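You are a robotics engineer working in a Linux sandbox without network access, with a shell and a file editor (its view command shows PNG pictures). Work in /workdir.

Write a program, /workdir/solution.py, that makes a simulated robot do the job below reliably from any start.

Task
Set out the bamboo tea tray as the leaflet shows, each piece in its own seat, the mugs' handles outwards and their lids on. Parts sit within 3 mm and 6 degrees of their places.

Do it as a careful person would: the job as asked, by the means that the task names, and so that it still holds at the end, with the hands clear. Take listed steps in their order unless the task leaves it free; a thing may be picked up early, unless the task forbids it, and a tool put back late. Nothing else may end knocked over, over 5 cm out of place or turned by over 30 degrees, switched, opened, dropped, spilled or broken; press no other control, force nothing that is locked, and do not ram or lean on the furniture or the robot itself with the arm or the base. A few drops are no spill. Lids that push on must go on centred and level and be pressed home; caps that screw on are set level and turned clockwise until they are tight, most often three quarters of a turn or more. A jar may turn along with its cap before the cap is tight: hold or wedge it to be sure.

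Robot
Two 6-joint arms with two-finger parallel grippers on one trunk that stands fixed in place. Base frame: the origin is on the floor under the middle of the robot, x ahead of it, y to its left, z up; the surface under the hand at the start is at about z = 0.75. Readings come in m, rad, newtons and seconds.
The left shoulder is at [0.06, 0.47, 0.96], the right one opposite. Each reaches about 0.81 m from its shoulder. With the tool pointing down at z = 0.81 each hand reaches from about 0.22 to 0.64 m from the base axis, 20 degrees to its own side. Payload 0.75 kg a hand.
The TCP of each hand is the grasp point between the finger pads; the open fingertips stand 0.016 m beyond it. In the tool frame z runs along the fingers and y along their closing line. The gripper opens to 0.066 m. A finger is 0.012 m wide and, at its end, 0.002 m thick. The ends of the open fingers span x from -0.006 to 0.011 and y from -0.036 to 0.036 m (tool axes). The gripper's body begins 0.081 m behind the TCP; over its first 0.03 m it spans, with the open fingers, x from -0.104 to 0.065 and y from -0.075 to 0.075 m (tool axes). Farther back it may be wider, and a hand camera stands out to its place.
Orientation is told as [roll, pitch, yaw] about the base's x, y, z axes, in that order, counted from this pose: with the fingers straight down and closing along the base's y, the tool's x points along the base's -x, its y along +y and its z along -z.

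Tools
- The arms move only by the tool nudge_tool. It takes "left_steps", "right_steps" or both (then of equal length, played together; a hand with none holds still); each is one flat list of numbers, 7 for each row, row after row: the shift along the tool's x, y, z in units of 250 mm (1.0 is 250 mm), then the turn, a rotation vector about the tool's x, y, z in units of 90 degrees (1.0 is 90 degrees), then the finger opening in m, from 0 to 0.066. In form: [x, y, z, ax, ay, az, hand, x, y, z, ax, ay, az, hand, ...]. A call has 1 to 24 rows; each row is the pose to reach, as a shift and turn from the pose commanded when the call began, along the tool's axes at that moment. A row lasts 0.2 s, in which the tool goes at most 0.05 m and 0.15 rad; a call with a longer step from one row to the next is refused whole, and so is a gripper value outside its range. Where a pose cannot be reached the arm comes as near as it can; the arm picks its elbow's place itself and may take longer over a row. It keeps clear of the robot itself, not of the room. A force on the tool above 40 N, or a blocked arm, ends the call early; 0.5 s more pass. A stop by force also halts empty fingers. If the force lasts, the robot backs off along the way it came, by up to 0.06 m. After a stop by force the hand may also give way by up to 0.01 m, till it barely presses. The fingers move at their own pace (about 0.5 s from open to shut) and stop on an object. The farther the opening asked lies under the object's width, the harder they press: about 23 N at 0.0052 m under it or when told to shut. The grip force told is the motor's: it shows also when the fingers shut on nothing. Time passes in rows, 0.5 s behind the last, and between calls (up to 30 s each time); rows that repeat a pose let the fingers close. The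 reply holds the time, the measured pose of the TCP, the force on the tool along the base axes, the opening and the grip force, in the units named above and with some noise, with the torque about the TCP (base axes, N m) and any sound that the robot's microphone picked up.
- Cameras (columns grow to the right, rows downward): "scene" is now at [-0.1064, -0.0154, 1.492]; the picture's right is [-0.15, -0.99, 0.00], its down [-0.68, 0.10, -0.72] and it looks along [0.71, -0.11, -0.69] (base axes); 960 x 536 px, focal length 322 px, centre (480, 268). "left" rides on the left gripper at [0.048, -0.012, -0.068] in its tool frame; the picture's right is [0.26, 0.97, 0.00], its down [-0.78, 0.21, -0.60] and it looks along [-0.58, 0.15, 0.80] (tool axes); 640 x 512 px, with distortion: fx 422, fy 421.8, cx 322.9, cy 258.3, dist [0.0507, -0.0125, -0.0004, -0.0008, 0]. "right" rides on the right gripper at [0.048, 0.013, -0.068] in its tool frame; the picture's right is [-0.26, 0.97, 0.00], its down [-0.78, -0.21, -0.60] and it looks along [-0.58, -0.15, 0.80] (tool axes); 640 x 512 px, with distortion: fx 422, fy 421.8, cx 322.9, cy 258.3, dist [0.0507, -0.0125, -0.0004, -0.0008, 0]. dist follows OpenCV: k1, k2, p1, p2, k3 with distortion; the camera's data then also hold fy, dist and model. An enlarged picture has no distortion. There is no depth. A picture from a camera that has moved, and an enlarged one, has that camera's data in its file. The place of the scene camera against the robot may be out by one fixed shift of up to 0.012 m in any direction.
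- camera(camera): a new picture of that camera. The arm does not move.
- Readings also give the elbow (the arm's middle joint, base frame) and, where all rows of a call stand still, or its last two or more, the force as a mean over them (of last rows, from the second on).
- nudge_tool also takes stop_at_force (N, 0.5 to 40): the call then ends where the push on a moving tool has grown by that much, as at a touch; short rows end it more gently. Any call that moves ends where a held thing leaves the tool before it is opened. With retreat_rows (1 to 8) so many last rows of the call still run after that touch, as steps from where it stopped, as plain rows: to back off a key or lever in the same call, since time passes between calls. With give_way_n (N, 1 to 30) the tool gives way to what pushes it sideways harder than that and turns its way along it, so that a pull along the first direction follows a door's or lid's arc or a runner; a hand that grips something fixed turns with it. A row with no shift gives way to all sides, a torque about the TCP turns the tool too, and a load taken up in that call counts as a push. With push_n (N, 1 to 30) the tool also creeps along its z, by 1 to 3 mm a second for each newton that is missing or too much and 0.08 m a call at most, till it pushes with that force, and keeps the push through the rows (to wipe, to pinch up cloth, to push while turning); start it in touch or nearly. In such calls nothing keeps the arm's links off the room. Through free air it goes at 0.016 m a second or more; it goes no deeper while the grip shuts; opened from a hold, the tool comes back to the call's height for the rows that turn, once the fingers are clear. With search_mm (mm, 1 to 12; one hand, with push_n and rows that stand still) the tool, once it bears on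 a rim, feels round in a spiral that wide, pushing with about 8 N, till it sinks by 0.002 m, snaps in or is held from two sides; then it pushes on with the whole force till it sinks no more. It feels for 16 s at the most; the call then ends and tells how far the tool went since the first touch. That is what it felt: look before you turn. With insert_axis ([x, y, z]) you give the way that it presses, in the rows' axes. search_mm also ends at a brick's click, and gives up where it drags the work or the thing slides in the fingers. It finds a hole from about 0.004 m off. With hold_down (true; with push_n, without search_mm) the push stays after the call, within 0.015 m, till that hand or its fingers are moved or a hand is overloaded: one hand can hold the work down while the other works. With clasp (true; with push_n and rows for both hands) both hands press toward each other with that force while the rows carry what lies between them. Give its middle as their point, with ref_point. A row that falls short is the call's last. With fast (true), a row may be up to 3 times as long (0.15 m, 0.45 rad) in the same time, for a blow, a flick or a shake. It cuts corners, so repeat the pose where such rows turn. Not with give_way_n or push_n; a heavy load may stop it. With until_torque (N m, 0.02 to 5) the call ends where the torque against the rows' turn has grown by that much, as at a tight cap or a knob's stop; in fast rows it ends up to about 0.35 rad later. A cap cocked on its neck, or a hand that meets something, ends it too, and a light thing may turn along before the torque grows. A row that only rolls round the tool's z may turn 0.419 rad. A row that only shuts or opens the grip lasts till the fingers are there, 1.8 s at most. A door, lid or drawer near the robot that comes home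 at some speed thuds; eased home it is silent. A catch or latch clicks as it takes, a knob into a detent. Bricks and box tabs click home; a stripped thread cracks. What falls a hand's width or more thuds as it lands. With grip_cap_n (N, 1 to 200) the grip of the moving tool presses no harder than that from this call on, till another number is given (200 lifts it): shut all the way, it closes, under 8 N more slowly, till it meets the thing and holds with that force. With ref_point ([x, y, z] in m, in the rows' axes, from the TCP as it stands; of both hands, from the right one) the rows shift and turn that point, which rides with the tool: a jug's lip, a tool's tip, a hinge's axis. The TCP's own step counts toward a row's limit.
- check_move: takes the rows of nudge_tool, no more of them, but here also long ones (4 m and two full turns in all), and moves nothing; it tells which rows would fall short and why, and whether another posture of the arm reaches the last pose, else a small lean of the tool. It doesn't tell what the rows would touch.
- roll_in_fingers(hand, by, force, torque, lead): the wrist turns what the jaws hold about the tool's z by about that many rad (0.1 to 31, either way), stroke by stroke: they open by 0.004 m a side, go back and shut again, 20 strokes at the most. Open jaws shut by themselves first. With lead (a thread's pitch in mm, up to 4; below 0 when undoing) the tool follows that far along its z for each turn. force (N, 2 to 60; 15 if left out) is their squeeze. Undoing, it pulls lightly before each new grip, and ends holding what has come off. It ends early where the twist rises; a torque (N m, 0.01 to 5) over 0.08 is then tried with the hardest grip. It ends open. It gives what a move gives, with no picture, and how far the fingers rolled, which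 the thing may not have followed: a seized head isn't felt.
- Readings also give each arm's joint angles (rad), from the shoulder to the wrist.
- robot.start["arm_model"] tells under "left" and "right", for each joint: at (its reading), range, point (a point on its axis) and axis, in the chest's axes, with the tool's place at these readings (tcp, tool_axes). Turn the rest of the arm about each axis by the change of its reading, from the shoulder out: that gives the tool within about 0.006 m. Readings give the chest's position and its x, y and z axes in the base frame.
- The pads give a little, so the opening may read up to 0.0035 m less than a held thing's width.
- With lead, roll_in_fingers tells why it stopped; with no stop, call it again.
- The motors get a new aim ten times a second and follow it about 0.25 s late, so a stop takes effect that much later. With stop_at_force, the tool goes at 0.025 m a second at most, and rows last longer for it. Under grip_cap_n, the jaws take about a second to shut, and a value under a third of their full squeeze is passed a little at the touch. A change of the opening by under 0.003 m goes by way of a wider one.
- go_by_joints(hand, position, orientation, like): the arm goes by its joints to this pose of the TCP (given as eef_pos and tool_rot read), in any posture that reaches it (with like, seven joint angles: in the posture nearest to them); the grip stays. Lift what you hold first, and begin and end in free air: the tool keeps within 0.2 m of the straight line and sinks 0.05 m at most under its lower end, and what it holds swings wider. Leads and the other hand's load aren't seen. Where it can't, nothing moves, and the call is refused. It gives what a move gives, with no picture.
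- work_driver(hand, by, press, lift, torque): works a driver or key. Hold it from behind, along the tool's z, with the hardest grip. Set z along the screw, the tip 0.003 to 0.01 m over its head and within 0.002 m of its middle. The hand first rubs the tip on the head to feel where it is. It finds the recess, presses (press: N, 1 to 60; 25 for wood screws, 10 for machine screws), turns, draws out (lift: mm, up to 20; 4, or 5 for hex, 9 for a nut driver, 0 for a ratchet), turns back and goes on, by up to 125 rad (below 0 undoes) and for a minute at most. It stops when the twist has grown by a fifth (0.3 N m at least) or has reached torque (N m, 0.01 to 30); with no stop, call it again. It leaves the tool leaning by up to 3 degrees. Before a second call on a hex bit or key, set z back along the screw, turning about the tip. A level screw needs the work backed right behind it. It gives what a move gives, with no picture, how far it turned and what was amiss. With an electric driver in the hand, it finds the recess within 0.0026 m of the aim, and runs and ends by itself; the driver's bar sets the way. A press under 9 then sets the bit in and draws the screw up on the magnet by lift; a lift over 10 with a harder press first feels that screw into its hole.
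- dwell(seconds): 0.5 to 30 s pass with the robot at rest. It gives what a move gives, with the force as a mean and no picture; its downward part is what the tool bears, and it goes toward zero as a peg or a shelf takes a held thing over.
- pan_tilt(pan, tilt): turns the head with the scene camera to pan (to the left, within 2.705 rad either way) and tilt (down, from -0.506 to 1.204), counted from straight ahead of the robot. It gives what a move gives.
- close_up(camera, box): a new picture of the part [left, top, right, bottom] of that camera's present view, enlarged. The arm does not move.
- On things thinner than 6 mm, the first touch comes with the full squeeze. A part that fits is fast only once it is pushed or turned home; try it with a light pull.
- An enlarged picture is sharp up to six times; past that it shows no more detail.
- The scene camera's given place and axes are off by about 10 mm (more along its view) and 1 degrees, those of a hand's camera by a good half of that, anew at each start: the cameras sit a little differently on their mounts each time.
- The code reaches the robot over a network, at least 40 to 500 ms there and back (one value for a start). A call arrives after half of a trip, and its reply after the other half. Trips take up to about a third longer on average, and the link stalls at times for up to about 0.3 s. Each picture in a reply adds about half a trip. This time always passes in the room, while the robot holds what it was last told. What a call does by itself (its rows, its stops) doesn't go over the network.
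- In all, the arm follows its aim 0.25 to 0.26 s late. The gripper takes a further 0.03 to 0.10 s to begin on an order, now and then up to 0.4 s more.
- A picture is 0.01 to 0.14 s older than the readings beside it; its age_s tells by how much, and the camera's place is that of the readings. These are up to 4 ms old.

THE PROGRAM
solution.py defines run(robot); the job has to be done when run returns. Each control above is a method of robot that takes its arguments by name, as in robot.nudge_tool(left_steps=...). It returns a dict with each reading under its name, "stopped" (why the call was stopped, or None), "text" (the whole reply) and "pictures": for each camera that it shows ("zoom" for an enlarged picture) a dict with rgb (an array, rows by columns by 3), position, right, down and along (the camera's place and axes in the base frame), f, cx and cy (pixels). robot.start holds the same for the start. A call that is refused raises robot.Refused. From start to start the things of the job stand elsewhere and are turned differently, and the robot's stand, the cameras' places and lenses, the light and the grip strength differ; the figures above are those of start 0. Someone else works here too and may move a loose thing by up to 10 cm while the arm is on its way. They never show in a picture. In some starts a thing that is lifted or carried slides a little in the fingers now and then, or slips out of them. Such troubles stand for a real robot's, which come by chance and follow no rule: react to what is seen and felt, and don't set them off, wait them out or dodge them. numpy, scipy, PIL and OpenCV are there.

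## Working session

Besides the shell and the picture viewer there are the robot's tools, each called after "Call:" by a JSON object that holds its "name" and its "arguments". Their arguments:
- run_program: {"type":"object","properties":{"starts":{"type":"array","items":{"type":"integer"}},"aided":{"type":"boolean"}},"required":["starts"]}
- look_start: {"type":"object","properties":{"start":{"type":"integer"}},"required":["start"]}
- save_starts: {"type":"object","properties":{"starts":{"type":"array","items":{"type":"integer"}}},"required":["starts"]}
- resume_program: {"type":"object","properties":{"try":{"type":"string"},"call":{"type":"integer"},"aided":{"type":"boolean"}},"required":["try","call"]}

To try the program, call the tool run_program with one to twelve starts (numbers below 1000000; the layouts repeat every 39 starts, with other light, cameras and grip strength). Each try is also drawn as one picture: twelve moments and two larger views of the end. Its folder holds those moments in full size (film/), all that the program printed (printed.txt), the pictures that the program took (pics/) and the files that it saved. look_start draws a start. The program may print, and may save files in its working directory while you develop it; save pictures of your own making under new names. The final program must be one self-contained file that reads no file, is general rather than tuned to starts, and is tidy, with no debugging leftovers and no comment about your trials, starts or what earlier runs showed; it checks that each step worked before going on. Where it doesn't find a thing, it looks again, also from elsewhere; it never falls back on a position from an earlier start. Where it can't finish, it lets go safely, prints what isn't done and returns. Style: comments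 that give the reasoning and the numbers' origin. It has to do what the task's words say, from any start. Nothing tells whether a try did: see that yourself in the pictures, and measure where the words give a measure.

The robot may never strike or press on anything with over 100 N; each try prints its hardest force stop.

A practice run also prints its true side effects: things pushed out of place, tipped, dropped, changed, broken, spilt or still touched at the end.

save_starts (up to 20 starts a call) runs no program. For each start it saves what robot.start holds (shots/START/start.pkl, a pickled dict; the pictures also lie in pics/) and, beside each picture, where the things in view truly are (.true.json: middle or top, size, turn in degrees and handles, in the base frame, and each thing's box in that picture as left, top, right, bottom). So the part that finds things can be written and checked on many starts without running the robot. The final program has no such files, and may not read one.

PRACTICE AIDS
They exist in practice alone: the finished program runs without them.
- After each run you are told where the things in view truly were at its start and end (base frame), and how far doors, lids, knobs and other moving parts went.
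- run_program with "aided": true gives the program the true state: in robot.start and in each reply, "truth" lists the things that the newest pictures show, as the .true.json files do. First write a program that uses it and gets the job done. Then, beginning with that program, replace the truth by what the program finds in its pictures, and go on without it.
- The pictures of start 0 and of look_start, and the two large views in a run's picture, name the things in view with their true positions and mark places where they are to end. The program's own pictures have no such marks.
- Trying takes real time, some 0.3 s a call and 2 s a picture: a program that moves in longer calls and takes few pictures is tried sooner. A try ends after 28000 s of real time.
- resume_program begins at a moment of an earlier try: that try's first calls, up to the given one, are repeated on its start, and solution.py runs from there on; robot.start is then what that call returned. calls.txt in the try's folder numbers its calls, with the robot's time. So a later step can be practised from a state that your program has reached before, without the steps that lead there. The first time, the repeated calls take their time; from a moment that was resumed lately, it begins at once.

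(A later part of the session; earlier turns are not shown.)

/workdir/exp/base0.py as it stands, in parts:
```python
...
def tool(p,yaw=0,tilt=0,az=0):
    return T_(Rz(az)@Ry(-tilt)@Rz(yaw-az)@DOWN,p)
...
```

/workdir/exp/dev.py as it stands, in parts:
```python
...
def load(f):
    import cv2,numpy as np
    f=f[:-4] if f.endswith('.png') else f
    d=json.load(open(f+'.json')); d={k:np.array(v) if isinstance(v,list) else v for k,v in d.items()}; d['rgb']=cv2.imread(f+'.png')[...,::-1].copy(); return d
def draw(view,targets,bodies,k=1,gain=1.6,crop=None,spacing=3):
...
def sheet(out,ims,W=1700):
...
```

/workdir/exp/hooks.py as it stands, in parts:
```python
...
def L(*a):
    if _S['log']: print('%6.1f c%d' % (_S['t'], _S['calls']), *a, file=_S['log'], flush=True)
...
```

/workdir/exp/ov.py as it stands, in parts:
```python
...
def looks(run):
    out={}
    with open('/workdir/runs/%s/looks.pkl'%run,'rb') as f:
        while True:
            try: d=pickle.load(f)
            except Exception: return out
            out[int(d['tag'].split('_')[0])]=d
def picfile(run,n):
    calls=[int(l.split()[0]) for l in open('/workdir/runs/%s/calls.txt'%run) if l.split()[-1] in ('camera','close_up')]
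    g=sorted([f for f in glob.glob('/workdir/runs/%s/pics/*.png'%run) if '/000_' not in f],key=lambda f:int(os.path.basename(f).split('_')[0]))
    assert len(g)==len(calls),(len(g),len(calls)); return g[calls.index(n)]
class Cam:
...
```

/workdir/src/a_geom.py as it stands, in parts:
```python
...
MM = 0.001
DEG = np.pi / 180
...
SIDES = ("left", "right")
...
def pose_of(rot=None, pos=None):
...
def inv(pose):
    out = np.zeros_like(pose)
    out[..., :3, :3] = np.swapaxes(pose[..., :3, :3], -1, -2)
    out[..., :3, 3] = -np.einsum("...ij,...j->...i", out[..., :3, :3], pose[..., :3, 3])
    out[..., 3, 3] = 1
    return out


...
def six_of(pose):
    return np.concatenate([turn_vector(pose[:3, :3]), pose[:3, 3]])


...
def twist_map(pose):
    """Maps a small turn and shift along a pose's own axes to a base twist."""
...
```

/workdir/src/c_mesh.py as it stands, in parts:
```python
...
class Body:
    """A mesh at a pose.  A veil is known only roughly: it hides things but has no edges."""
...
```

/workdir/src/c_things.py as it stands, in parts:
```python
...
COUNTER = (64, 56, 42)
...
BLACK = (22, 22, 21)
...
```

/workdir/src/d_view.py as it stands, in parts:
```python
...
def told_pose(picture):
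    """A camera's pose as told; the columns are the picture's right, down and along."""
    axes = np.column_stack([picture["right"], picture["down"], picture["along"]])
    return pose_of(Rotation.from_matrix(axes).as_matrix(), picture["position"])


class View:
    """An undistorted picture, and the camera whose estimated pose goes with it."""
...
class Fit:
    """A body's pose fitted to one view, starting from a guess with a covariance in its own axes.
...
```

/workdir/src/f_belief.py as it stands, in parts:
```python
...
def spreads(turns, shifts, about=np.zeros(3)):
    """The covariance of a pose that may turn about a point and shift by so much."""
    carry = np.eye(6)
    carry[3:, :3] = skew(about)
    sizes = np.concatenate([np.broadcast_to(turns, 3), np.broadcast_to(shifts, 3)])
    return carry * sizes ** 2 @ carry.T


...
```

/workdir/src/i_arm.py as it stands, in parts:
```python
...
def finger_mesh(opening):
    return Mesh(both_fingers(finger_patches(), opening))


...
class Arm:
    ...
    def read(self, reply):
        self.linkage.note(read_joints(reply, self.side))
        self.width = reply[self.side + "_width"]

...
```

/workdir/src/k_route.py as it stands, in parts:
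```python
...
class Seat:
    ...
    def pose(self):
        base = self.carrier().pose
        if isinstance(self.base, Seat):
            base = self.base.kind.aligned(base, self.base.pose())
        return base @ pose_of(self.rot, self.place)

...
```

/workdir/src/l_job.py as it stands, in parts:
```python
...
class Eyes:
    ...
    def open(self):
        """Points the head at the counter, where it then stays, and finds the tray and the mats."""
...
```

View /workdir/tmp/a.png

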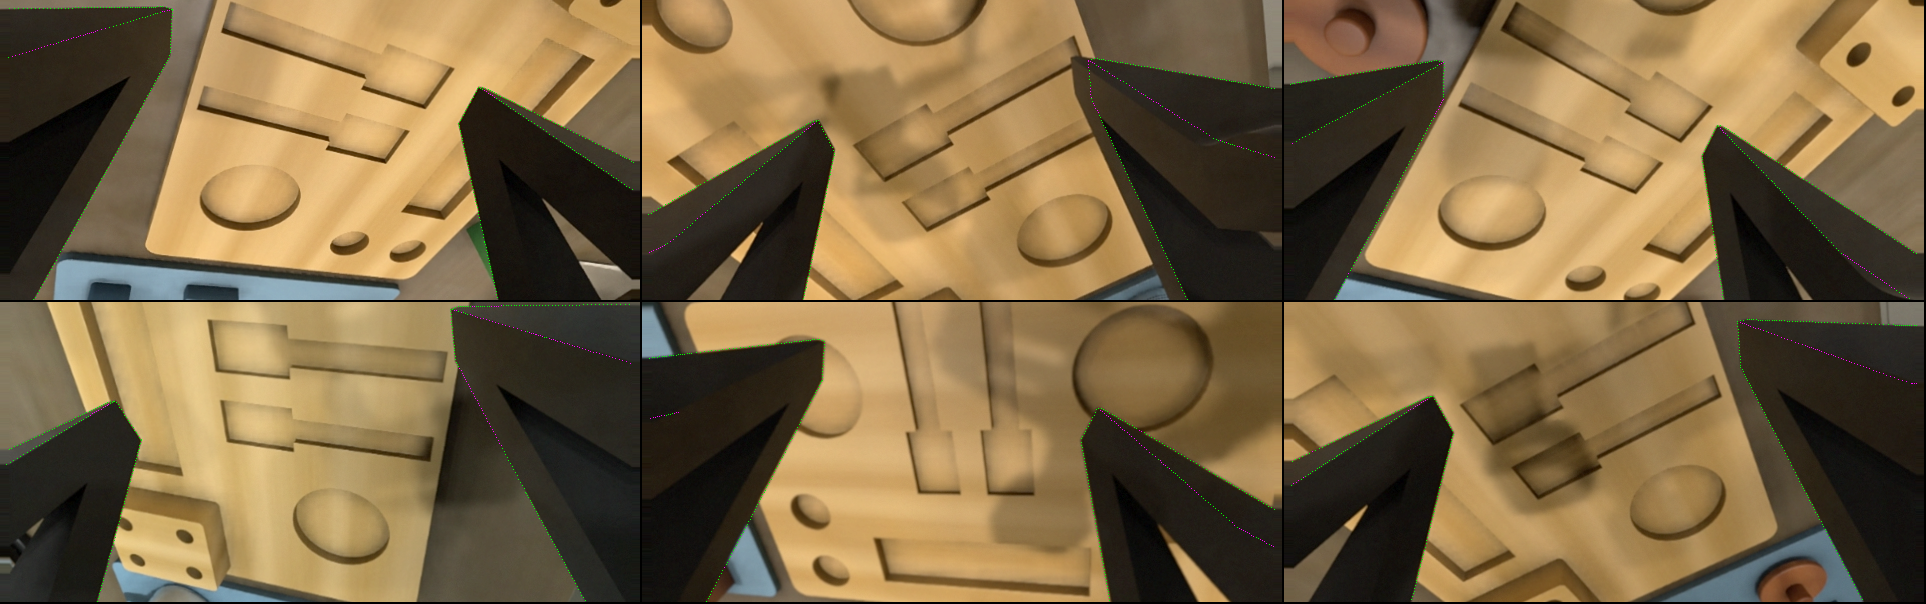

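```bash
cd /workdir && cat > tmp/t.py <<'EOF'
import sys; a=sys.argv; __name__='x'; exec(open('/workdir/exp/ov.py').read(),globals()); cv2.setNumThreads(1)
from scipy.optimize import least_squares
np.set_printoptions(precision=1,suppress=True,linewidth=200)
CAM={'left':([0.048,-0.012,-0.068],[0.26,0.97,0],[-0.78,0.21,-0.6],[-0.58,0.15,0.8]),'right':([0.048,0.013,-0.068],[-0.26,0.97,0],[-0.78,-0.21,-0.6],[-0.58,-0.15,0.8])}
run='008_start1'; side='right'; L=looks(run); ims=[]
vs=[View(load(picfile(run,n)),None) for n,d in L.items() if side in d['tag']]
mx=np.max([v.rgb for v in vs],axis=0); cv2.imwrite('/workdir/tmp/a.png',cv2.resize((255*(mx/255.)**0.6).astype(np.uint8)[100:400,:,::-1],None,fx=3,fy=3,interpolation=cv2.INTER_CUBIC))
EOF
python3 tmp/t.py
```

```text
(no output)
```

View /workdir/tmp/a.png

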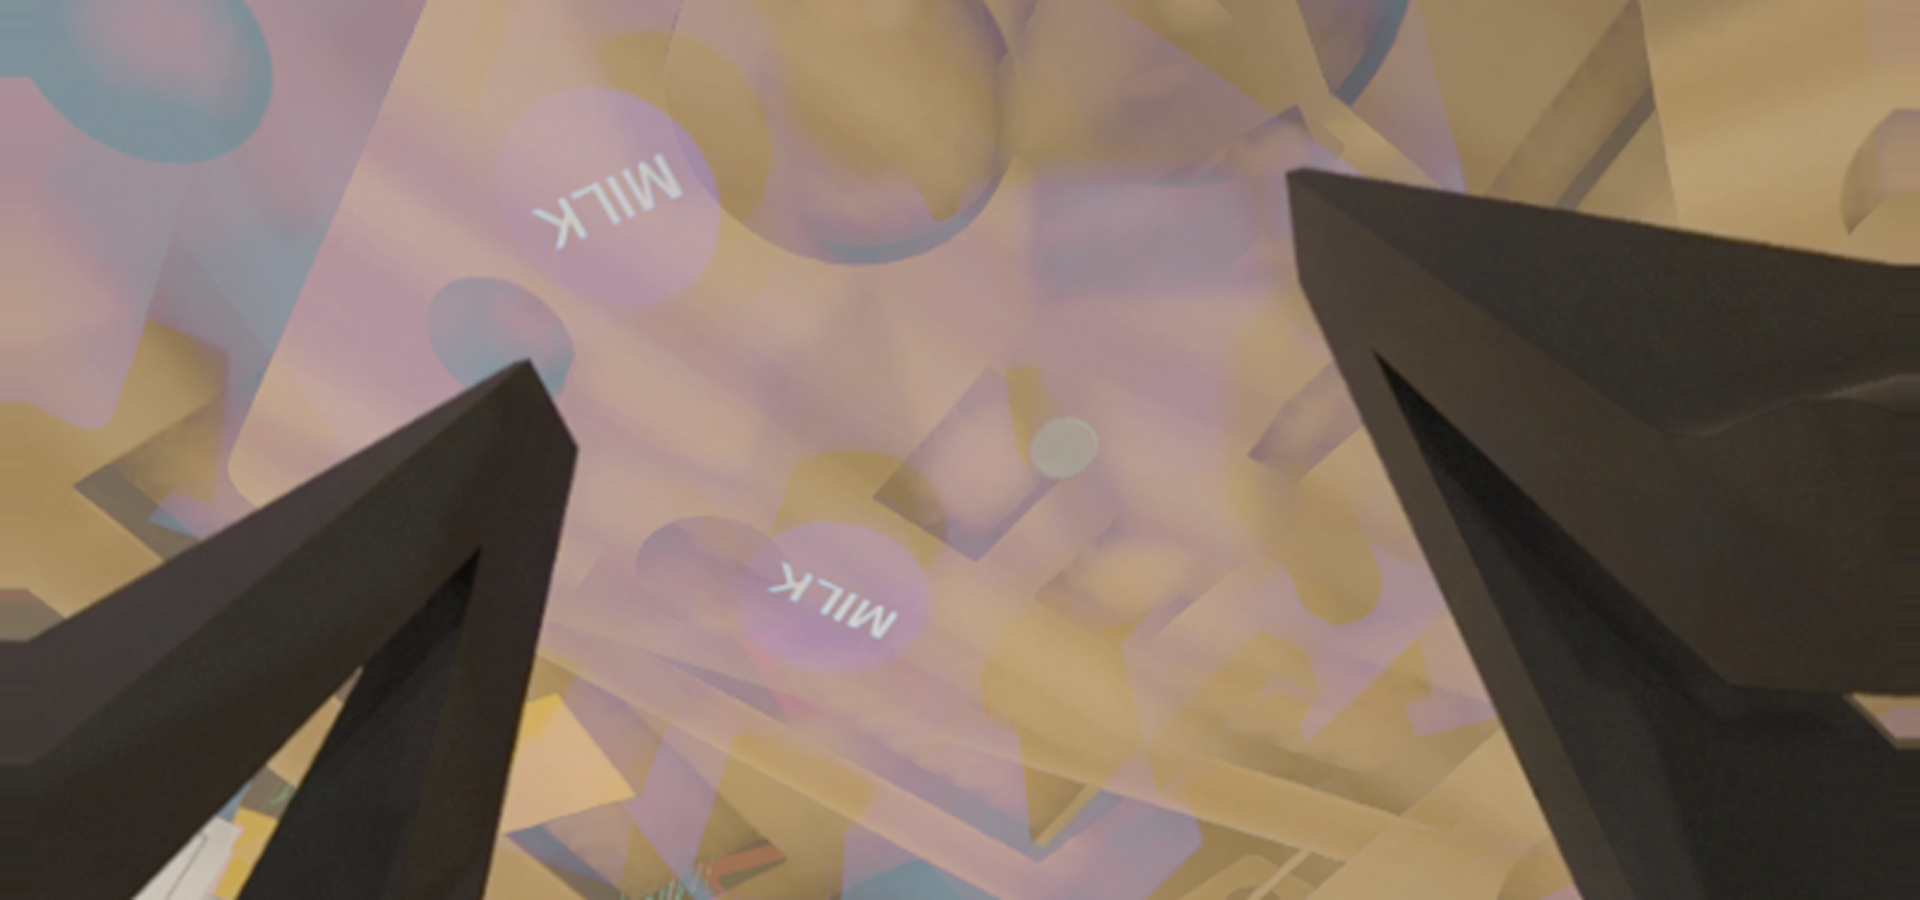

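```bash
cd /workdir && cat > exp/t_fing.py <<'EOF'
import sys; a=sys.argv; __name__='x'; exec(open('/workdir/exp/ov.py').read(),globals()); cv2.setNumThreads(1)
import copy
np.set_printoptions(precision=1,suppress=True,linewidth=200); rng=np.random.default_rng(0); ims=[]
CAM={'left':([0.048,-0.012,-0.068],[0.26,0.97,0],[-0.78,0.21,-0.6],[-0.58,0.15,0.8]),'right':([0.048,0.013,-0.068],[-0.26,0.97,0],[-0.78,-0.21,-0.6],[-0.58,-0.15,0.8])}
def silhouette_view(views):
    light=np.max([v.soft.sum(axis=2) for v in views],axis=0)
    level=cv2.threshold(np.uint8(np.clip(35*np.log(light+1),0,255)),0,1,cv2.THRESH_OTSU)
    labels=cv2.connectedComponents(level[1])[1]
    bg=labels==np.bincount(labels[level[1]>0]).argmax()
    # half way between the finger and the background beside it
    near=np.ones((7,7)); part=(light-cv2.erode(light,near))/(cv2.dilate(light,near)-cv2.erode(light,near)+1)
    rim=cv2.dilate(np.uint8(bg),np.ones((5,5)))>cv2.erode(np.uint8(bg),np.ones((5,5)))
    out=copy.copy(views[-1]); out.soft=np.float32(BLACK+np.where(rim,part,bg)[...,None]*(np.array(COUNTER)-BLACK)); out.rgb=out.soft.astype(np.uint8); return out
for run in a[1:]:
    L=looks(run)
    for side in SIDES:
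        nominal=pose_of(Rotation.from_matrix(np.column_stack(CAM[side][1:])).as_matrix(),CAM[side][0])
        pics=[load(picfile(run,n)) for n,d in L.items() if side in d['tag']][:3]
        v=silhouette_view([View(pic,Cam(told_pose(pic))) for pic in pics]); tool=v.pose@inv(nominal); mesh=finger_mesh(0.066)
        link=twist_map(nominal); doubt=link@spreads(0.6*DEG,[5*MM,5*MM,4*MM])@link.T
        fits=[Fit(v,mesh,tool@nominal@pose_of(pos=k*5*MM*Z)@inv(nominal),doubt,[]) for k in range(-6,7)]
        f=max(fits,key=lambda f:f.support)
        print(run[-2:],side[0],np.array([100*f.support for f in fits]).astype(int),six_of(inv(nominal)@inv(f.pose)@tool@nominal)*1e3)
        b=Body(mesh,f.pose); ims.append(cv2.resize(draw(v,[b],[b],1)[60:460],None,fx=0.75,fy=0.75))
sheet('/workdir/tmp/a.png',ims,1930)
EOF
OMP_NUM_THREADS=1 python3 exp/t_fing.py 008_start{0,1,2,3,4,5,6,7}
```

```text
t0 l [44 67 49 67 67 67 67 67 67 67 67 58 23] [-2.5 10.8  6.8  5.1 -3.3 -6.6]
t0 r [43 72 73 72 72 72 72 71 28 24 21 21 21] [-4.3 -8.9 11.2  7.5  1.1 14.3]
t1 l [73 46 73 73 73 74 73 73 33 30 31 18 17] [-7.7 10.6  6.  -1.8  3.9  4.9]
t1 r [48 35 35 33 33 56 56 56 56 56 56 56 30] [  6.6 -13.9  -0.7   5.7   0.1 -12.5]
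t2 l [45 46 70 66 70 66 66 67 66 66 67 30 29] [-10.7   7.3   1.7   0.1   0.7  -5.9]
t2 r [48 75 75 75 74 74 75 75 73 31 31 27 26] [  2.2   4.7 -11.1   3.5   3.2   5.1]
t3 l [41 35 36 65 65 64 64 64 64 64 64 31 30] [ -3.2  14.2   6.3   3.   -3.3 -12.3]
t3 r [70 71 71 71 71 71 71 71 71 37 32 31 28] [-14.6  -8.3   7.7   3.4  -1.    1.8]
t4 l [45 43 67 71 73 71 72 72 36 29 29 27 27] [11.5  9.1  1.3 -7.7  0.6  6.1]
t4 r [69 70 33 68 69 69 69 69 70 40 35 29 28] [  3.9  -5.1 -10.8   4.   -1.7  -0.6]
t5 l [72 72 47 72 72 72 72 72 72 38 32 32 18] [-3.3  9.   2.7 -0.5  1.4  2.2]
t5 r [29 39 69 69 68 69 69 68 69 33 22 21 21] [  1.6 -10.1  -5.9  -4.9  -2.8   7.6]
t6 l [45 66 67 66 66 66 66 66 66 66 66 28 25] [-6.3  3.3 13.9  5.3 -2.2 -6.7]
t6 r [73 49 73 74 72 74 73 72 34 30 30 20 17] [-4.1 -7.4  2.6  2.   3.   7.8]
t7 l [70 69 68 69 69 70 70 69 69 54 21 20 17] [14.  -2.7 -5.8  0.7 -2.6 10.8]
t7 r [69 35 35 70 69 70 69 70 67 35 35 29 26] [-10.7  -6.7  -2.4   4.1  -3.8   3. ]
```

View /workdir/tmp/a.png

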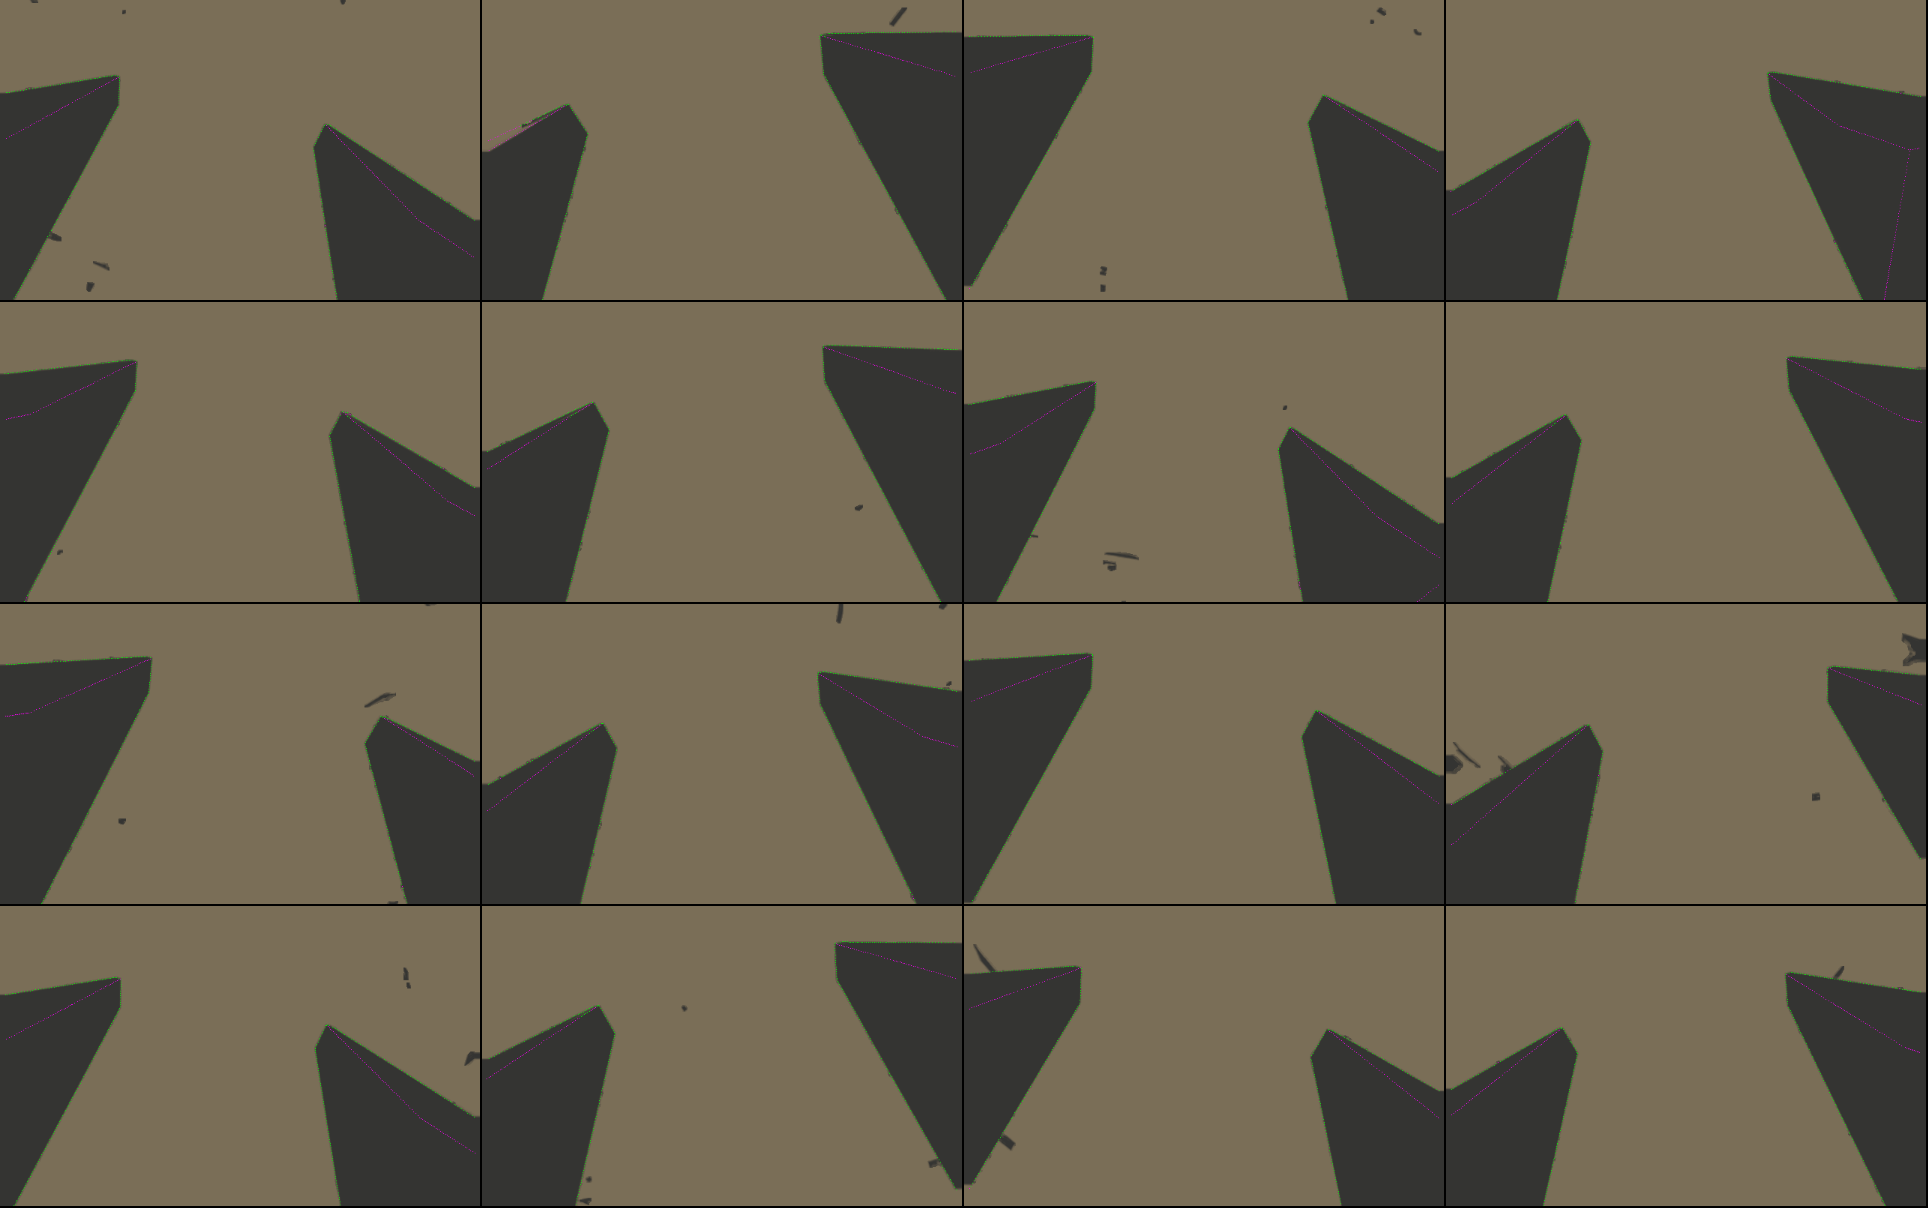

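```bash
cd /workdir && cat > exp/lg.sh <<'EOF'
#!/bin/sh
# lg.sh run [from to] : the short log
awk -v a=${2:-0} -v b=${3:-99999} '{n=substr($2,2)+0} n>=a&&n<=b' runs/$1/log.txt | grep -E "CARRY|check|TROUBLE|fingers [lr]|SURVEY|NO ROUTE|STOP|REFUS|TEXT|found|Error|NOTE" | sed -e 's/  */ /g' -e 's/\[ /[/g' -e 's/ \]/]/g' -e 's/ check / /' | cut -c1-170
EOF
chmod +x exp/lg.sh; exp/lg.sh 009_start1 112 | cut -d' ' -f3-; echo; exp/lg.sh 009_start2 32 170| cut -d' ' -f3-
```

```text
c112 coffee stick True toseat [0.4 1.6 -0. -0.4 0.7 0.1] 
c112 CARRY coffee stick [304. -487.6 800.7] seat [95. 146. 17.] right cost 1.1 w12 pad[0. 0.2 72.8] lean 40>40 seat drop 0
c115 coffee stick True 
c120 fingers r asked 0.0 read 10.8
c127 coffee stick True inhand [1.8 0.8 1.5 -0.3 2.5 1.6] toseat [-3.1 0.5 -0. -3.5 -2.2 39.6] 
c130 coffee stick True inhand [1.7 1.2 1.5 -0.5 2.4 1.9] toseat [-0.5 0.9 0. -2.8 -1.5 21.4] 
c134 coffee stick True inhand [2.1 1.1 1.8 -0.5 2.2 2.1] toseat [-0.6 0.1 -0. -0.8 -1.1 19.3] 
c136 fingers r asked 22.0 read 21.4
c139 coffee stick True toseat [0.8 0.7 -0. 0.5 2.7 -3.5] 
c139 CARRY coffee stick [527.9 19.3 811.2] seat [95. 108. 17.] left cost 0.8 w12 pad[0. 0.2 72.8] lean 29>40 seat drop 0
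c147 coffee stick True toseat [6.2 9.1 -0. -11.6 9.5 1.9] 
c152 fingers l asked 0.0 read 11.0
c159 coffee stick True inhand [-3.2 -9.9 -2.7 4.6 -0.6 -8.2] toseat [-9.1 -2.9 -0. 2.1 -13.3 25.4] 
c163 coffee stick True inhand [0.2 -10.9 0.2 2.8 2. -4.7] toseat [-1.1 4.3 0. -4.2 -0. 33.8] 
c169 coffee stick True inhand [0.4 -9.7 0.3 3.3 1.7 -4.8] toseat [0.6 0.2 0. -1.5 -1. 21.4] 
c172 coffee stick True inhand [0.7 -9.7 0.6 2.1 -0.1 -3.5] toseat [0. 0.9 -0. -4. 0.3 25.5] 
c176 coffee stick True inhand [0.7 -9.6 0.6 2.3 -0.2 -3.8] toseat [0. 0.1 0. -0. 0.6 16.7] 
c178 fingers l asked 22.0 read 21.8
c181 coffee stick True toseat [-0.5 1.1 0. -1.2 -0.8 -1.3] 
c181 CARRY sugar stick [303.3 -336.6 800.2] seat [45. 108. 17.] right cost 0.4 w12 pad[0. 0.1 72.7] lean 20>20 seat drop 0
c186 sugar stick True 
c190 fingers r asked 0.0 read 11.1
c196 sugar stick True inhand [0.5 -1.5 0.2 0.3 1.7 -1.9] toseat [0.3 -1.8 0. 2.1 0.1 46.9] 
c199 sugar stick True inhand [0.3 -1.6 0.1 0.5 1.5 -1.9] toseat [0.1 0.3 0. -1.4 -0.4 27.9] 
c205 sugar stick True inhand [0.4 -1.7 0.1 1. 1.9 -2.9] toseat [-0.1 0.1 0. -0.9 -0.5 16.3] 
c207 fingers r asked 22.0 read 21.9
c210 sugar stick True toseat [-0.1 -0.5 -0. -0.3 -0.6 -0.6] 
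c210 CARRY sugar stick [301.4 -437.3 801.6] seat [45. 146. 17.] right cost 0.5 w12 pad[0. 0.2 72.7] lean 30>30 seat drop 0
c214 sugar stick True 
c218 fingers r asked 0.0 read 10.7
c223 sugar stick True inhand [0.8 -0.1 0.4 0.9 1.6 -1.2] toseat [-0.6 -0.9 0. 2.7 -3. 41.4] 
c226 sugar stick True inhand [0.8 -0.1 0.4 0.8 1.6 -1.1] toseat [0.2 -0.2 0. -0.7 1.2 34.2] 
c232 sugar stick True inhand [0.4 -0.2 0.2 1.1 1.7 -1.7] toseat [-0.1 0.6 -0. -0.6 -0.3 15.3] 
c234 fingers r asked 22.0 read 22.0
c237 sugar stick True toseat [0. 0.2 0. -0.5 -0.6 0.6] 
c237 CARRY divider [383.3 -321.4 783.9] seat [0. 25. 4.] right cost 0.2 w4 pad[-0.3 0. 43.2] lean 11>10 seat drop 0
c240 divider True est-true [-3.3 2.1 -13.3] tilt 10/0
c240 TROUBLE in pick the divider lies otherwise than thought
c241 fingers r asked 23.9 read 24.0
c248 SURVEY missing [] cpu 3
c248 CARRY divider [387. -374.2 776.4] seat [0. 25. 4.] right cost 0.2 w4 pad[-0.3 0. 43.2] lean 14>10 seat drop 0
c250 divider True est-true [-0.3 -4.3 -25.9] tilt 13/0
c250 TROUBLE in pick the divider lies otherwise than thought
c251 fingers r asked 23.9 read 23.8
c258 SURVEY missing [] cpu 2
c258 CARRY divider [388.9 -324.9 775.2] seat [0. 25. 4.] right cost 0.2 w4 pad[-0.3 0. 43.2] lean 12>10 seat drop 0
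c260 divider True est-true [2.7 -5.4 -24.9] tilt 11/0
c260 TROUBLE in pick the divider lies otherwise than thought
c261 fingers r asked 23.7 read 24.2
c268 SURVEY missing [] cpu 2
c268 CARRY divider [395.9 -329.3 764.7] seat [0. 25. 4.] right cost 0.2 w4 pad[-0.3 0. 43.2] lean 12>10 seat drop 0
c270 divider True est-true [1.1 -2.3 -17.1] tilt 12/4
c270 TROUBLE in pick the divider lies otherwise than thought
c271 fingers r asked 24.3 read 23.4
c278 SURVEY missing [] cpu 2
c278 CARRY divider [394.5 -326.4 768.6] seat [0. 25. 4.] right cost 0.2 w4 pad[-0.3 0. 43.2] lean 11>10 seat drop 0
c280 divider True est-true [2.5 -2.6 -21.7] tilt 5/6
c280 TROUBLE in pick the divider lies otherwise than thought
c281 fingers r asked 23.6 read 22.2
c288 SURVEY missing [] cpu 2

c33 organiser True est-true [-1.2 5.3 0.1] tilt 0/0
c38 fingers r asked 0.0 read 41.2
c44 organiser True inhand [0.4 0.1 0.2 0. -0.1 -0.7] toseat [-0.4 -0.5 0.2 0.9 -0.8 30.9] est-true [-3.6 6.3 -0.1] tilt 1/1
c47 organiser True inhand [0.4 0. 0.1 0. -0.1 -0.6] toseat [-0.3 -0. -0.1 -0.6 -0.7 11.9] est-true [-3.8 6.3 -0.1] tilt 0/1
c53 organiser True inhand [0.3 0.3 0.1 -0. -0.2 -0.5] toseat [0.2 -0.4 0.2 1.6 2.2 10.3] est-true [-3.7 6.1 0.3] tilt 0/0
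c56 organiser True inhand [0.2 0.3 0. -0. -0.2 -0.5] toseat [-0. 0. 0. 0.6 -0. 15.2] est-true [-4.6 6. 0.2] tilt 0/0
c62 organiser True inhand [0.2 0.7 -0. -0. -0.1 -0.5] toseat [0.2 -0.5 0.2 1.3 2.6 10.2] est-true [-4.1 6.4 0.2] tilt 1/0
c65 organiser True inhand [0.2 0.7 -0. -0. -0.1 -0.5] toseat [0.2 -0.1 0.1 0.3 -0.1 13.9] est-true [-3.9 5.7 -0.] tilt 0/0
c71 organiser True inhand [0.1 0.4 -0.2 -0.1 -0.2 -0.4] toseat [-0.1 0.3 -0. -0.2 0. 3.6] est-true [-4.3 6. 0.6] tilt 0/1
c73 fingers r asked 52.0 read 52.3
c76 organiser True toseat [0.2 0. -0. 0.3 -0.1 0.2] est-true [-3.9 5.8 0.3] tilt 0/0
c76 CARRY divider [382.5 -267.4 784.] seat [0. 25. 4.] right cost 0.5 w4 pad[-0.9 0. 43.4] lean 30>30 seat drop 0
c79 divider True est-true [-2.5 4.5 -0.1] tilt 0/0
c83 fingers r asked 0.0 read 2.7
c89 divider True inhand [0.4 0.6 -0.6 -0.6 0.8 -0.3] toseat [-0. 0.8 -1.1 -0.5 1.8 60.1] est-true [-5.1 6.4 -0.7] tilt 1/1
c92 divider True inhand [1.5 3.5 0.4 2.7 4.7 -21.4] toseat [-1.1 2.7 0. 3.9 3.4 19.3] est-true [0. 9.6 -21.6] tilt 3/1
c98 divider True inhand [1.2 4. 1.2 2.3 4.6 -23.] toseat [-0.2 0.4 1. 0.5 1.2 27.] est-true [1.7 10. -21.9] tilt 0/4
c100 fingers r asked 14.0 read 13.6
c103 divider True toseat [-1.9 -1.3 5.9 6.3 2.4 -1.3] est-true [-3.3 10. -25.3] tilt 2/48
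c103 CARRY divider [516.7 -14. 784.7] seat [0. 25. 4.] right cost 0.6 w4 pad[-0.9 0. 43.4] lean 31>30 seat drop 0
c106 divider False toseat [-1.9 -1.3 5.9 6.3 2.4 -1.3] est-true [-3.3 10. -25.3] tilt 2/49
c106 TROUBLE in pick the divider is not where it was
c107 fingers r asked 23.6 read 23.5
c116 SURVEY missing [] cpu 3
c116 CARRY divider [518.1 -16.3 784.2] seat [0. 25. 4.] right cost 0.6 w4 pad[-0.9 0. 43.4] lean 29>30 seat drop 0
c121 divider False toseat [-0.3 1.1 -1.5 6.8 0.7 -1.8] est-true [-2.9 6.7 -25.8] tilt 1/49
c121 TROUBLE in pick the divider is not where it was
c122 fingers r asked 23.6 read 23.7
c131 SURVEY missing [] cpu 3
c131 CARRY divider [518.8 -16.3 783.1] seat [0. 25. 4.] right cost 0.6 w4 pad[-0.9 0. 43.4] lean 29>30 seat drop 0
c136 divider False toseat [-0.4 1.4 -1.7 7.4 0.6 -3.] est-true [-2.2 6.7 -26.9] tilt 2/49
c136 TROUBLE in pick the divider is not where it was
c137 fingers r asked 23.6 read 23.3
c146 SURVEY missing [] cpu 2
c146 CARRY divider [519.5 -16.3 781.8] seat [0. 25. 4.] right cost 0.8 w4 pad[7.1 0. 43.4] lean 28>30 seat drop 0
c151 divider False toseat [-0.3 1.9 -1.6 8. 0.6 -4.4] est-true [-1.5 6.7 -28.2] tilt 2/49
c151 TROUBLE in pick the divider is not where it was
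c152 fingers r asked 23.3 read 23.5
c161 SURVEY missing [] cpu 3
c161 CARRY divider [387.1 -320.4 775.1] seat [0. -25. 4.] right cost 0.2 w4 pad[-0.3 0. 43.2] lean 14>10 seat drop 0
c163 divider True est-true [4.1 3.7 -21.1] tilt 1/0
c163 TROUBLE in pick the divider lies otherwise than thought
c164 fingers r asked 23.5 read 23.6
```

```bash
cd /workdir && grep -E " c(239|240) " runs/009_start1/log.txt | cut -c1-150;  grep -E " c(7[89]|8[0-9]|9[0-2]) +see" runs/009_start2/log.txt | cut -c1-150; python3 exp/ov.py 009_start2 2 240x220 79 81 88 89 91 92 97 98
```

```text
 461.2 c239    move r pace 30.0 miss [-1.3  0.4  0.4] dq [ 2.6 -3.3  4.  -0.4 -0.4 -0.5] F [ 1.  -0.1 -0.3] w 13.9
 461.2 c240   see 240_right rigmat:0.88 tra:0.78 div:0.81 div:0.77 mil:0.82
 461.2 c240  check divider True  est-true [ -3.3   2.1 -13.3] tilt 10/0
 461.2 c240 TROUBLE in pick the divider lies otherwise than thought
 461.2 c240 RECOVER
 161.7 c79   see 79_right rigmat:0.92 div:0.67 div:0.90 tra:0.95
 164.8 c81   see 81_right rigmat:0.94 div:0.51 div:0.91 tra:0.75
 185.5 c88   see 88_right tra:0.94 org:0.90 div:0.57
 185.5 c89   see 89_zoom tra:0.86 org:0.80 mug:0.97 lefmat:0.52 inf:0.83 rigmat:0.68
 189.9 c91   see 91_right tra:0.91 org:0.89 div:0.84
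 189.9 c92   see 92_zoom tra:0.89 org:0.77 mug:0.95 lefmat:0.52 inf:0.83 rigmat:0.71
```

View /workdir/tmp/a.png

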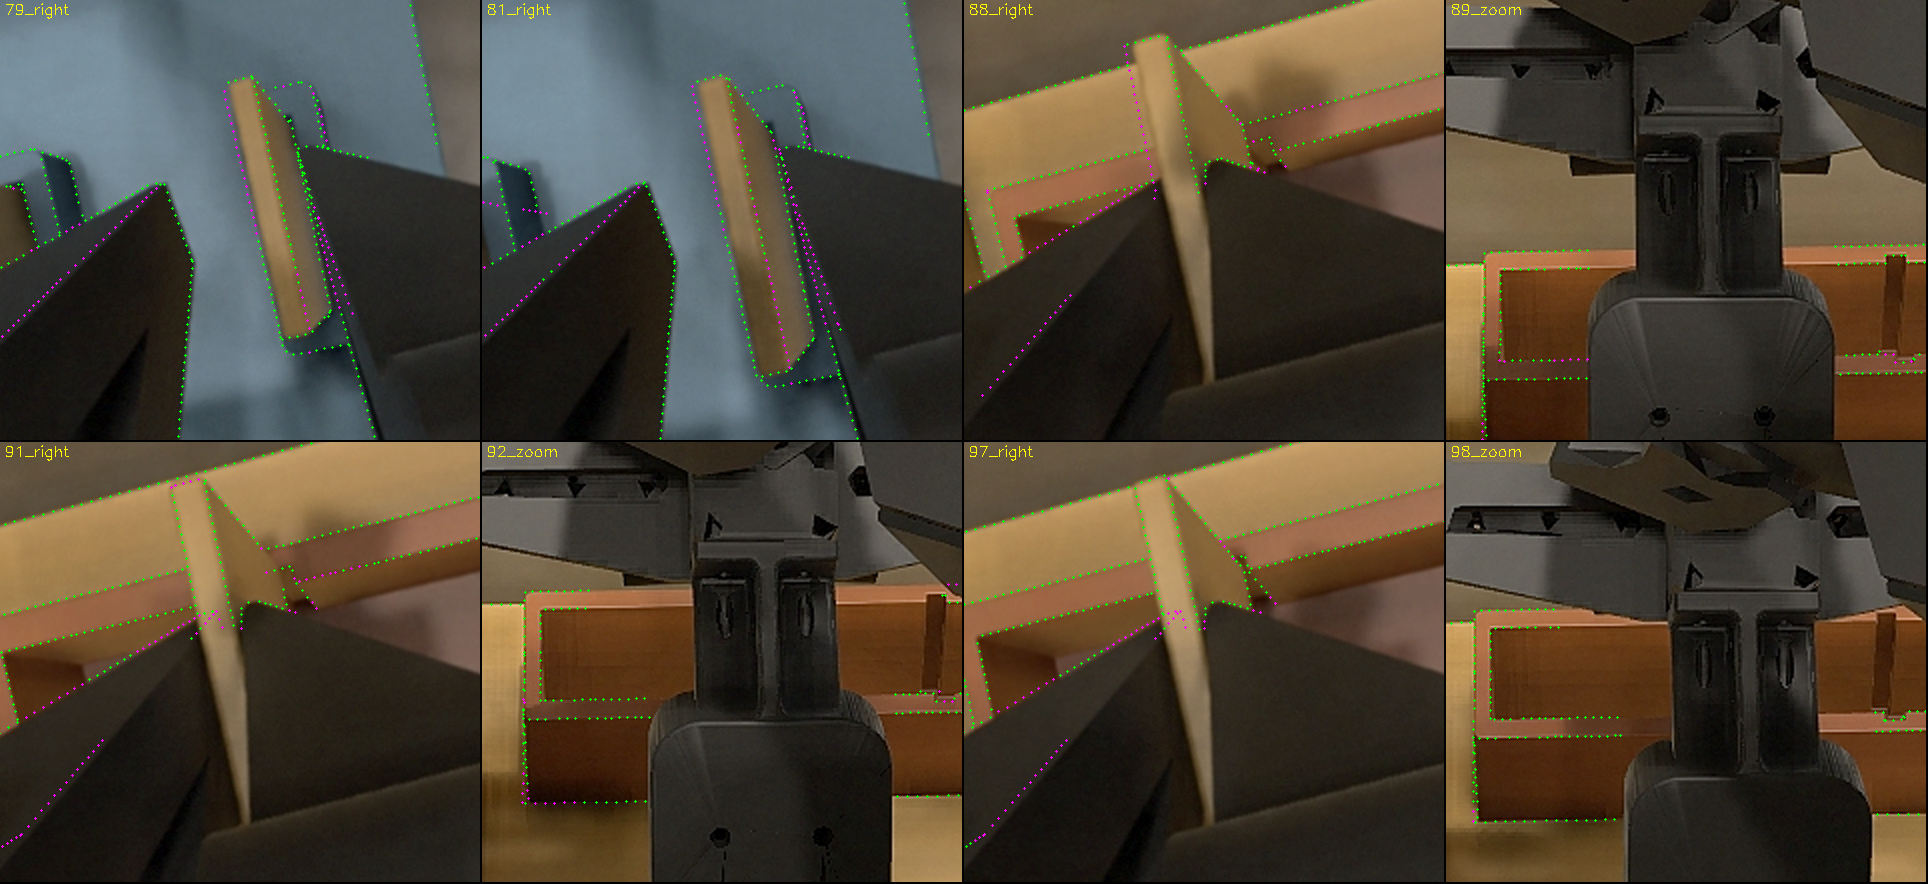

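```bash
cd /workdir && exp/lg.sh 009_start3 32 | cut -d' ' -f3- | cut -c1-140 | head -42; echo; exp/lg.sh 009_start6 36 | cut -d' ' -f3- | cut -c1-140| head -50
```

```text
c32 CARRY mug [590.3 145.8 801.] seat [-62. -96. 4.] left cost 2.7 w4 pad[-30.2 10.7 73.2] lean 10>10 relay [304.4 -61.7 750.]
c38 mug False est-true [6.2 -44. -0.1] tilt 0/0
c38 TROUBLE in pick the mug is not where it was
c39 fingers l asked 23.4 read 23.6
c45 found mug 0.94 [575.8 189.9 802.9] est-true [-8.2 -0.1 1.9] tilt 0/0
c46 SURVEY missing [] cpu 5
c46 CARRY mug [575.8 189.9 802.9] seat [-62. -96. 4.] left cost 2.5 w4 pad[-24.5 -20.6 73.2] lean 0>0 relay [305.8 -56.5 750.]
c48 mug True est-true [-6.3 0.3 0.1] tilt 0/0
c53 fingers l asked 0.0 read 3.9
c58 mug True inhand [-0.6 -0.1 -0.3 -0.2 0.8 -2.6] est-true [-7.6 1.4 0.3] tilt 0/0
c61 fingers l asked 14.0 read 13.9
c64 mug True est-true [-7.6 1.5 -0.2] tilt 0/0
c64 CARRY mug [310.4 -71.5 792.8] seat [-62. -96. 4.] right cost 0.0 w4 pad[-24.5 -20.6 73.2] lean 0>0 seat drop 0
c69 mug True est-true [-7.5 1.4 0.1] tilt 0/0
c73 fingers r asked 0.0 read 3.5
c77 mug True inhand [0.7 -0.3 1.4 -0.1 -1.3 -0.4] toseat [-0.6 0.5 1.4 -0.7 -0.2 32.8] est-true [-8.2 0.6 1.2] tilt 1/1
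c80 mug True inhand [0.8 -0.3 1.4 -0. -1.3 -0.4] toseat [-0.1 0. 0. -0.5 -0.4 15.8] est-true [-8.2 0.8 1.4] tilt 0/0
c84 mug True inhand [0.9 -0.4 1.2 0.1 -1.3 -0.3] toseat [-0.1 0.1 -0.2 0.5 -0.5 5.3] est-true [-8.2 0.8 0.9] tilt 0/0
c86 fingers r asked 14.0 read 14.2
c89 mug True toseat [-0. -0.1 1. 0.1 0.1 4.4] est-true [-8.4 0.3 0.1] tilt 0/0
c89 CARRY mug [420.6 -206.7 801.1] seat [-62. -96. 4.] right cost 0.0 w4 pad[-24.5 -20.6 73.2] lean 0>0 seat drop 0
c91 mug True toseat [0. -0.1 1. 0.1 0.1 4.5] est-true [-8.5 0.3 0.1] tilt 0/0
c95 fingers r asked 0.0 read 3.3
c99 mug True inhand [0.9 -0.1 0.9 0.2 -1.2 -0.5] toseat [-0.7 0.6 0.8 -0.9 -2.2 34.1] est-true [-8.2 0.9 0.6] tilt 1/1
c102 mug True inhand [0.9 -0.1 0.9 0.2 -1.3 -0.4] toseat [-0.3 -0.1 -0.2 0.9 -2.5 15.3] est-true [-8.2 0.6 1.] tilt 0/0
c106 mug True inhand [0.9 -0.1 0.7 0.3 -1.3 -0.3] toseat [0.1 0.2 -0.1 0.7 0.2 5.3] est-true [-8.7 0.5 0.9] tilt 0/0
c108 fingers r asked 14.0 read 13.4
c111 mug True toseat [0. -0.1 -0.3 -0.2 1.6 4.2] est-true [-8.2 0.6 -0.1] tilt 0/0
c111 CARRY mug [421.8 -206.4 800.9] seat [-62. -96. 4.] right cost 0.0 w4 pad[-24.5 -20.6 73.2] lean 0>0 seat drop 0
c113 mug True toseat [0. -0.1 -0.3 -0.3 1.6 4.4] est-true [-8.3 0.7 0.1] tilt 0/0
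c117 fingers r asked 0.0 read 3.3
c121 mug True inhand [0.7 -0.2 1.8 -0.5 -1.3 0.4] toseat [-0.5 0.5 1.8 -2.5 0.1 36.] est-true [-8.8 0.5 1.5] tilt 1/1
c124 mug True inhand [0.8 -0.2 1.8 -0.4 -1.3 0.5] toseat [-0.2 0.1 -0. 0.8 -0.3 15.4] est-true [-8. 0.6 1.1] tilt 0/0
c130 mug True inhand [0.7 -0.2 1.6 -0.3 -1.3 0.5] toseat [-0.3 -0.2 -0.3 1.2 -0.5 5.] est-true [-8.2 0.4 0.7] tilt 0/0
c132 fingers r asked 14.0 read 14.6
c135 mug True toseat [0. -0.1 -0.3 1. 0.2 4.3] est-true [-7.7 0.4 0.] tilt 0/0
c135 CARRY mug [420.3 -207.6 801.] seat [-62. 96. 4.] right cost 0.1 w4 pad[-24.5 20.6 73.2] lean 0>0 seat drop 0
c137 mug True toseat [0.1 -0. 179.7 -193.1 -0.4 3.9] est-true [-7.4 0.4 -0.4] tilt 0/0
c141 fingers r asked 0.0 read 3.9
c147 mug True inhand [0.4 -0.1 0.3 0.1 -0.9 -0.5] toseat [0.5 0.7 0.2 -1.7 2.1 33.1] est-true [-7.1 1.2 0.5] tilt 1/1
c150 mug True inhand [0.5 -0.1 0.3 0.1 -1. -0.5] toseat [0.1 0.3 -0. -0.6 -0.8 15.2] est-true [-6.4 0.9 0.8] tilt 0/0
c156 mug True inhand [0.7 -0. 0.2 0.2 -1. -0.4] toseat [0.2 0.1 -0.1 -0.9 -1. 5.3] est-true [-6.2 1.4 -0.2] tilt 0/0

c36 CARRY spoon [476.2 531.2 761.] seat [-50. 24. 11.] left cost 0.4 w6 pad[0. 0. 8.2] lean 5>0 seat drop 0
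c40 spoon True est-true [10.6 -7.7 0.] tilt 5/5
c44 fingers l asked 0.0 read 5.4
c49 spoon True inhand [0.6 0.3 0.1 0.6 0.3 -1.6] toseat [0.6 -0.5 -0.2 0.5 -1.4 29.1] est-true [8. -8. -0.2] tilt 1/0
c52 spoon True inhand [1. 0.7 0.1 0.8 0.4 -2.3] toseat [0.6 -0.3 0.1 0.1 0.8 12.] est-true [8.7 -6.8 -1.3] tilt 1/0
c56 spoon True inhand [1.7 0.1 0.3 0.4 0.7 -1.3] toseat [0.5 0.5 0.3 -0.6 -0.3 3.4] est-true [8.1 -7.9 0.1] tilt 1/1
c58 fingers l asked 15.7 read 15.3
c61 spoon True toseat [-0.1 0.5 0.2 -0.4 0.6 1.2] est-true [7.2 -7.9 1.] tilt 1/0
c61 plan cpu 0.0 NO ROUTE ['spoon']
c62 fingers l asked 25.3 read 25.2
c69 SURVEY missing ['spoon'] cpu 12
c69 plan cpu 0.0 NO ROUTE ['spoon']
c73 SURVEY missing ['spoon'] cpu 8
c73 plan cpu 0.0 NO ROUTE ['spoon']
c77 SURVEY missing ['spoon'] cpu 8
c77 plan cpu 0.0 NO ROUTE ['spoon']
c80 found spoon 0.60 [740.8 -298.7 758.2] est-true [300.8 -428.7 -8.8] tilt 173/0
c81 SURVEY missing [] cpu 12
c81 plan cpu 1.5 NO ROUTE ['spoon']
c85 SURVEY missing [] cpu 4
c85 CARRY coffee stick [359.2 -194.6 800.6] seat [95. 108. 17.] left cost 1.5 w12 pad[0. 0.2 72.8] lean 40>40 seat drop 0
c89 coffee stick True 
c94 fingers l asked 0.0 read 10.5
c99 coffee stick True inhand [0.2 -1.1 0.2 1.1 -0.6 -1.2] toseat [0.7 -1.1 0. 2.8 -0.1 45.5] 
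c102 coffee stick True inhand [0.1 0.1 0.1 0.4 -0. 1.1] toseat [-0.9 1. -0. -0.7 -0.8 29.2] 
c108 coffee stick True inhand [0.1 0.9 0.1 0.7 -0. 0.4] toseat [-0.4 -0.4 0. 3.7 -2. 23.1] 
c111 coffee stick True inhand [0. 1.1 0. 0.5 -0. 0.8] toseat [0. 0.4 -0. -0.1 -1.1 28.8] 
c117 coffee stick True inhand [-0.1 1.7 -0. 0.8 -0.1 0.3] toseat [-0.3 0.5 -0. 0.1 -0.6 16.2] 
c119 fingers l asked 22.0 read 22.4
c122 coffee stick True toseat [-0.9 3.6 -0. -3.4 -1.4 -2.3] 
c122 CARRY coffee stick [358.2 -294.9 800.5] seat [95. 146. 17.] right cost 5.4 w12 pad[0. 0.1 72.7] lean 20>40 HAND left cost 0.0 w12 pad[0
c127 coffee stick True 
c131 fingers r asked 0.0 read 10.9
c136 coffee stick True inhand [-0.3 0.1 -0.1 -1. 0.1 1.6] 
c143 coffee stick True toseat [20.2 0.1 -0. -211.6 -219.6 44.] 
c146 coffee stick True toseat [20.2 0.1 0. -211.6 -219.6 44.2] 
c151 fingers l asked 0.0 read 10.8
c152 fingers r asked 26.0 read 25.6
c162 coffee stick True inhand [0. 0.8 0. 0.1 -0. 0.6] toseat [-0.1 0.9 -0. -1.5 -1.9 43.9] 
c165 coffee stick True inhand [0. 1. 0. 0.1 0. 0.8] toseat [0.1 0.2 0. 0.4 -0.3 27.5] 
c169 coffee stick True inhand [-0.1 2. -0.2 0.4 0.2 1.3] toseat [0.2 0.2 -0. 1.6 -0.4 22.3] 
c172 coffee stick True inhand [-0.2 2. -0.2 0.4 0.2 1.4] toseat [0.1 0.1 -0. 0.1 0.2 25.9] 
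c175 coffee stick True inhand [-0.5 4.4 -0.6 0. 0.3 1.9] toseat [0.4 2. 0. -0.7 -0.4 21.] 
c178 coffee stick True inhand [-0.4 4.3 -0.5 -0. 0.2 1.8] toseat [-0.1 -0.3 0. 2.2 -1.9 29.] 
c184 coffee stick True inhand [-0.2 3.7 -0.2 -0.1 0.1 1.2] toseat [-0.6 -1.5 0. 4.7 -2. 22.4] 
c187 coffee stick True inhand [-0.2 3.9 -0.2 -0.1 0.1 1.4] toseat [0.1 0. -0. 0.8 1. 27.3] 
c191 coffee stick True inhand [-0.1 3.8 -0.1 -0.1 0.1 1.2] toseat [-0.3 -0.8 -0. 3.1 -1.2 22.2] 
c194 coffee stick True inhand [-0.1 3.8 -0.1 -0.1 0.1 1.3] toseat [0.2 0.1 0. 0.4 0.8 26.4] 
c198 coffee stick True inhand [-0.4 5.3 -0.4 -0.1 0.2 1.9] toseat [0.2 1.2 -0. -0.6 -0.4 20.6] 
c201 coffee stick True inhand [-0.3 5.1 -0.4 -0.2 0.2 1.8] toseat [-0.2 -0.3 0. 1.6 -0.5 28.8] 
```

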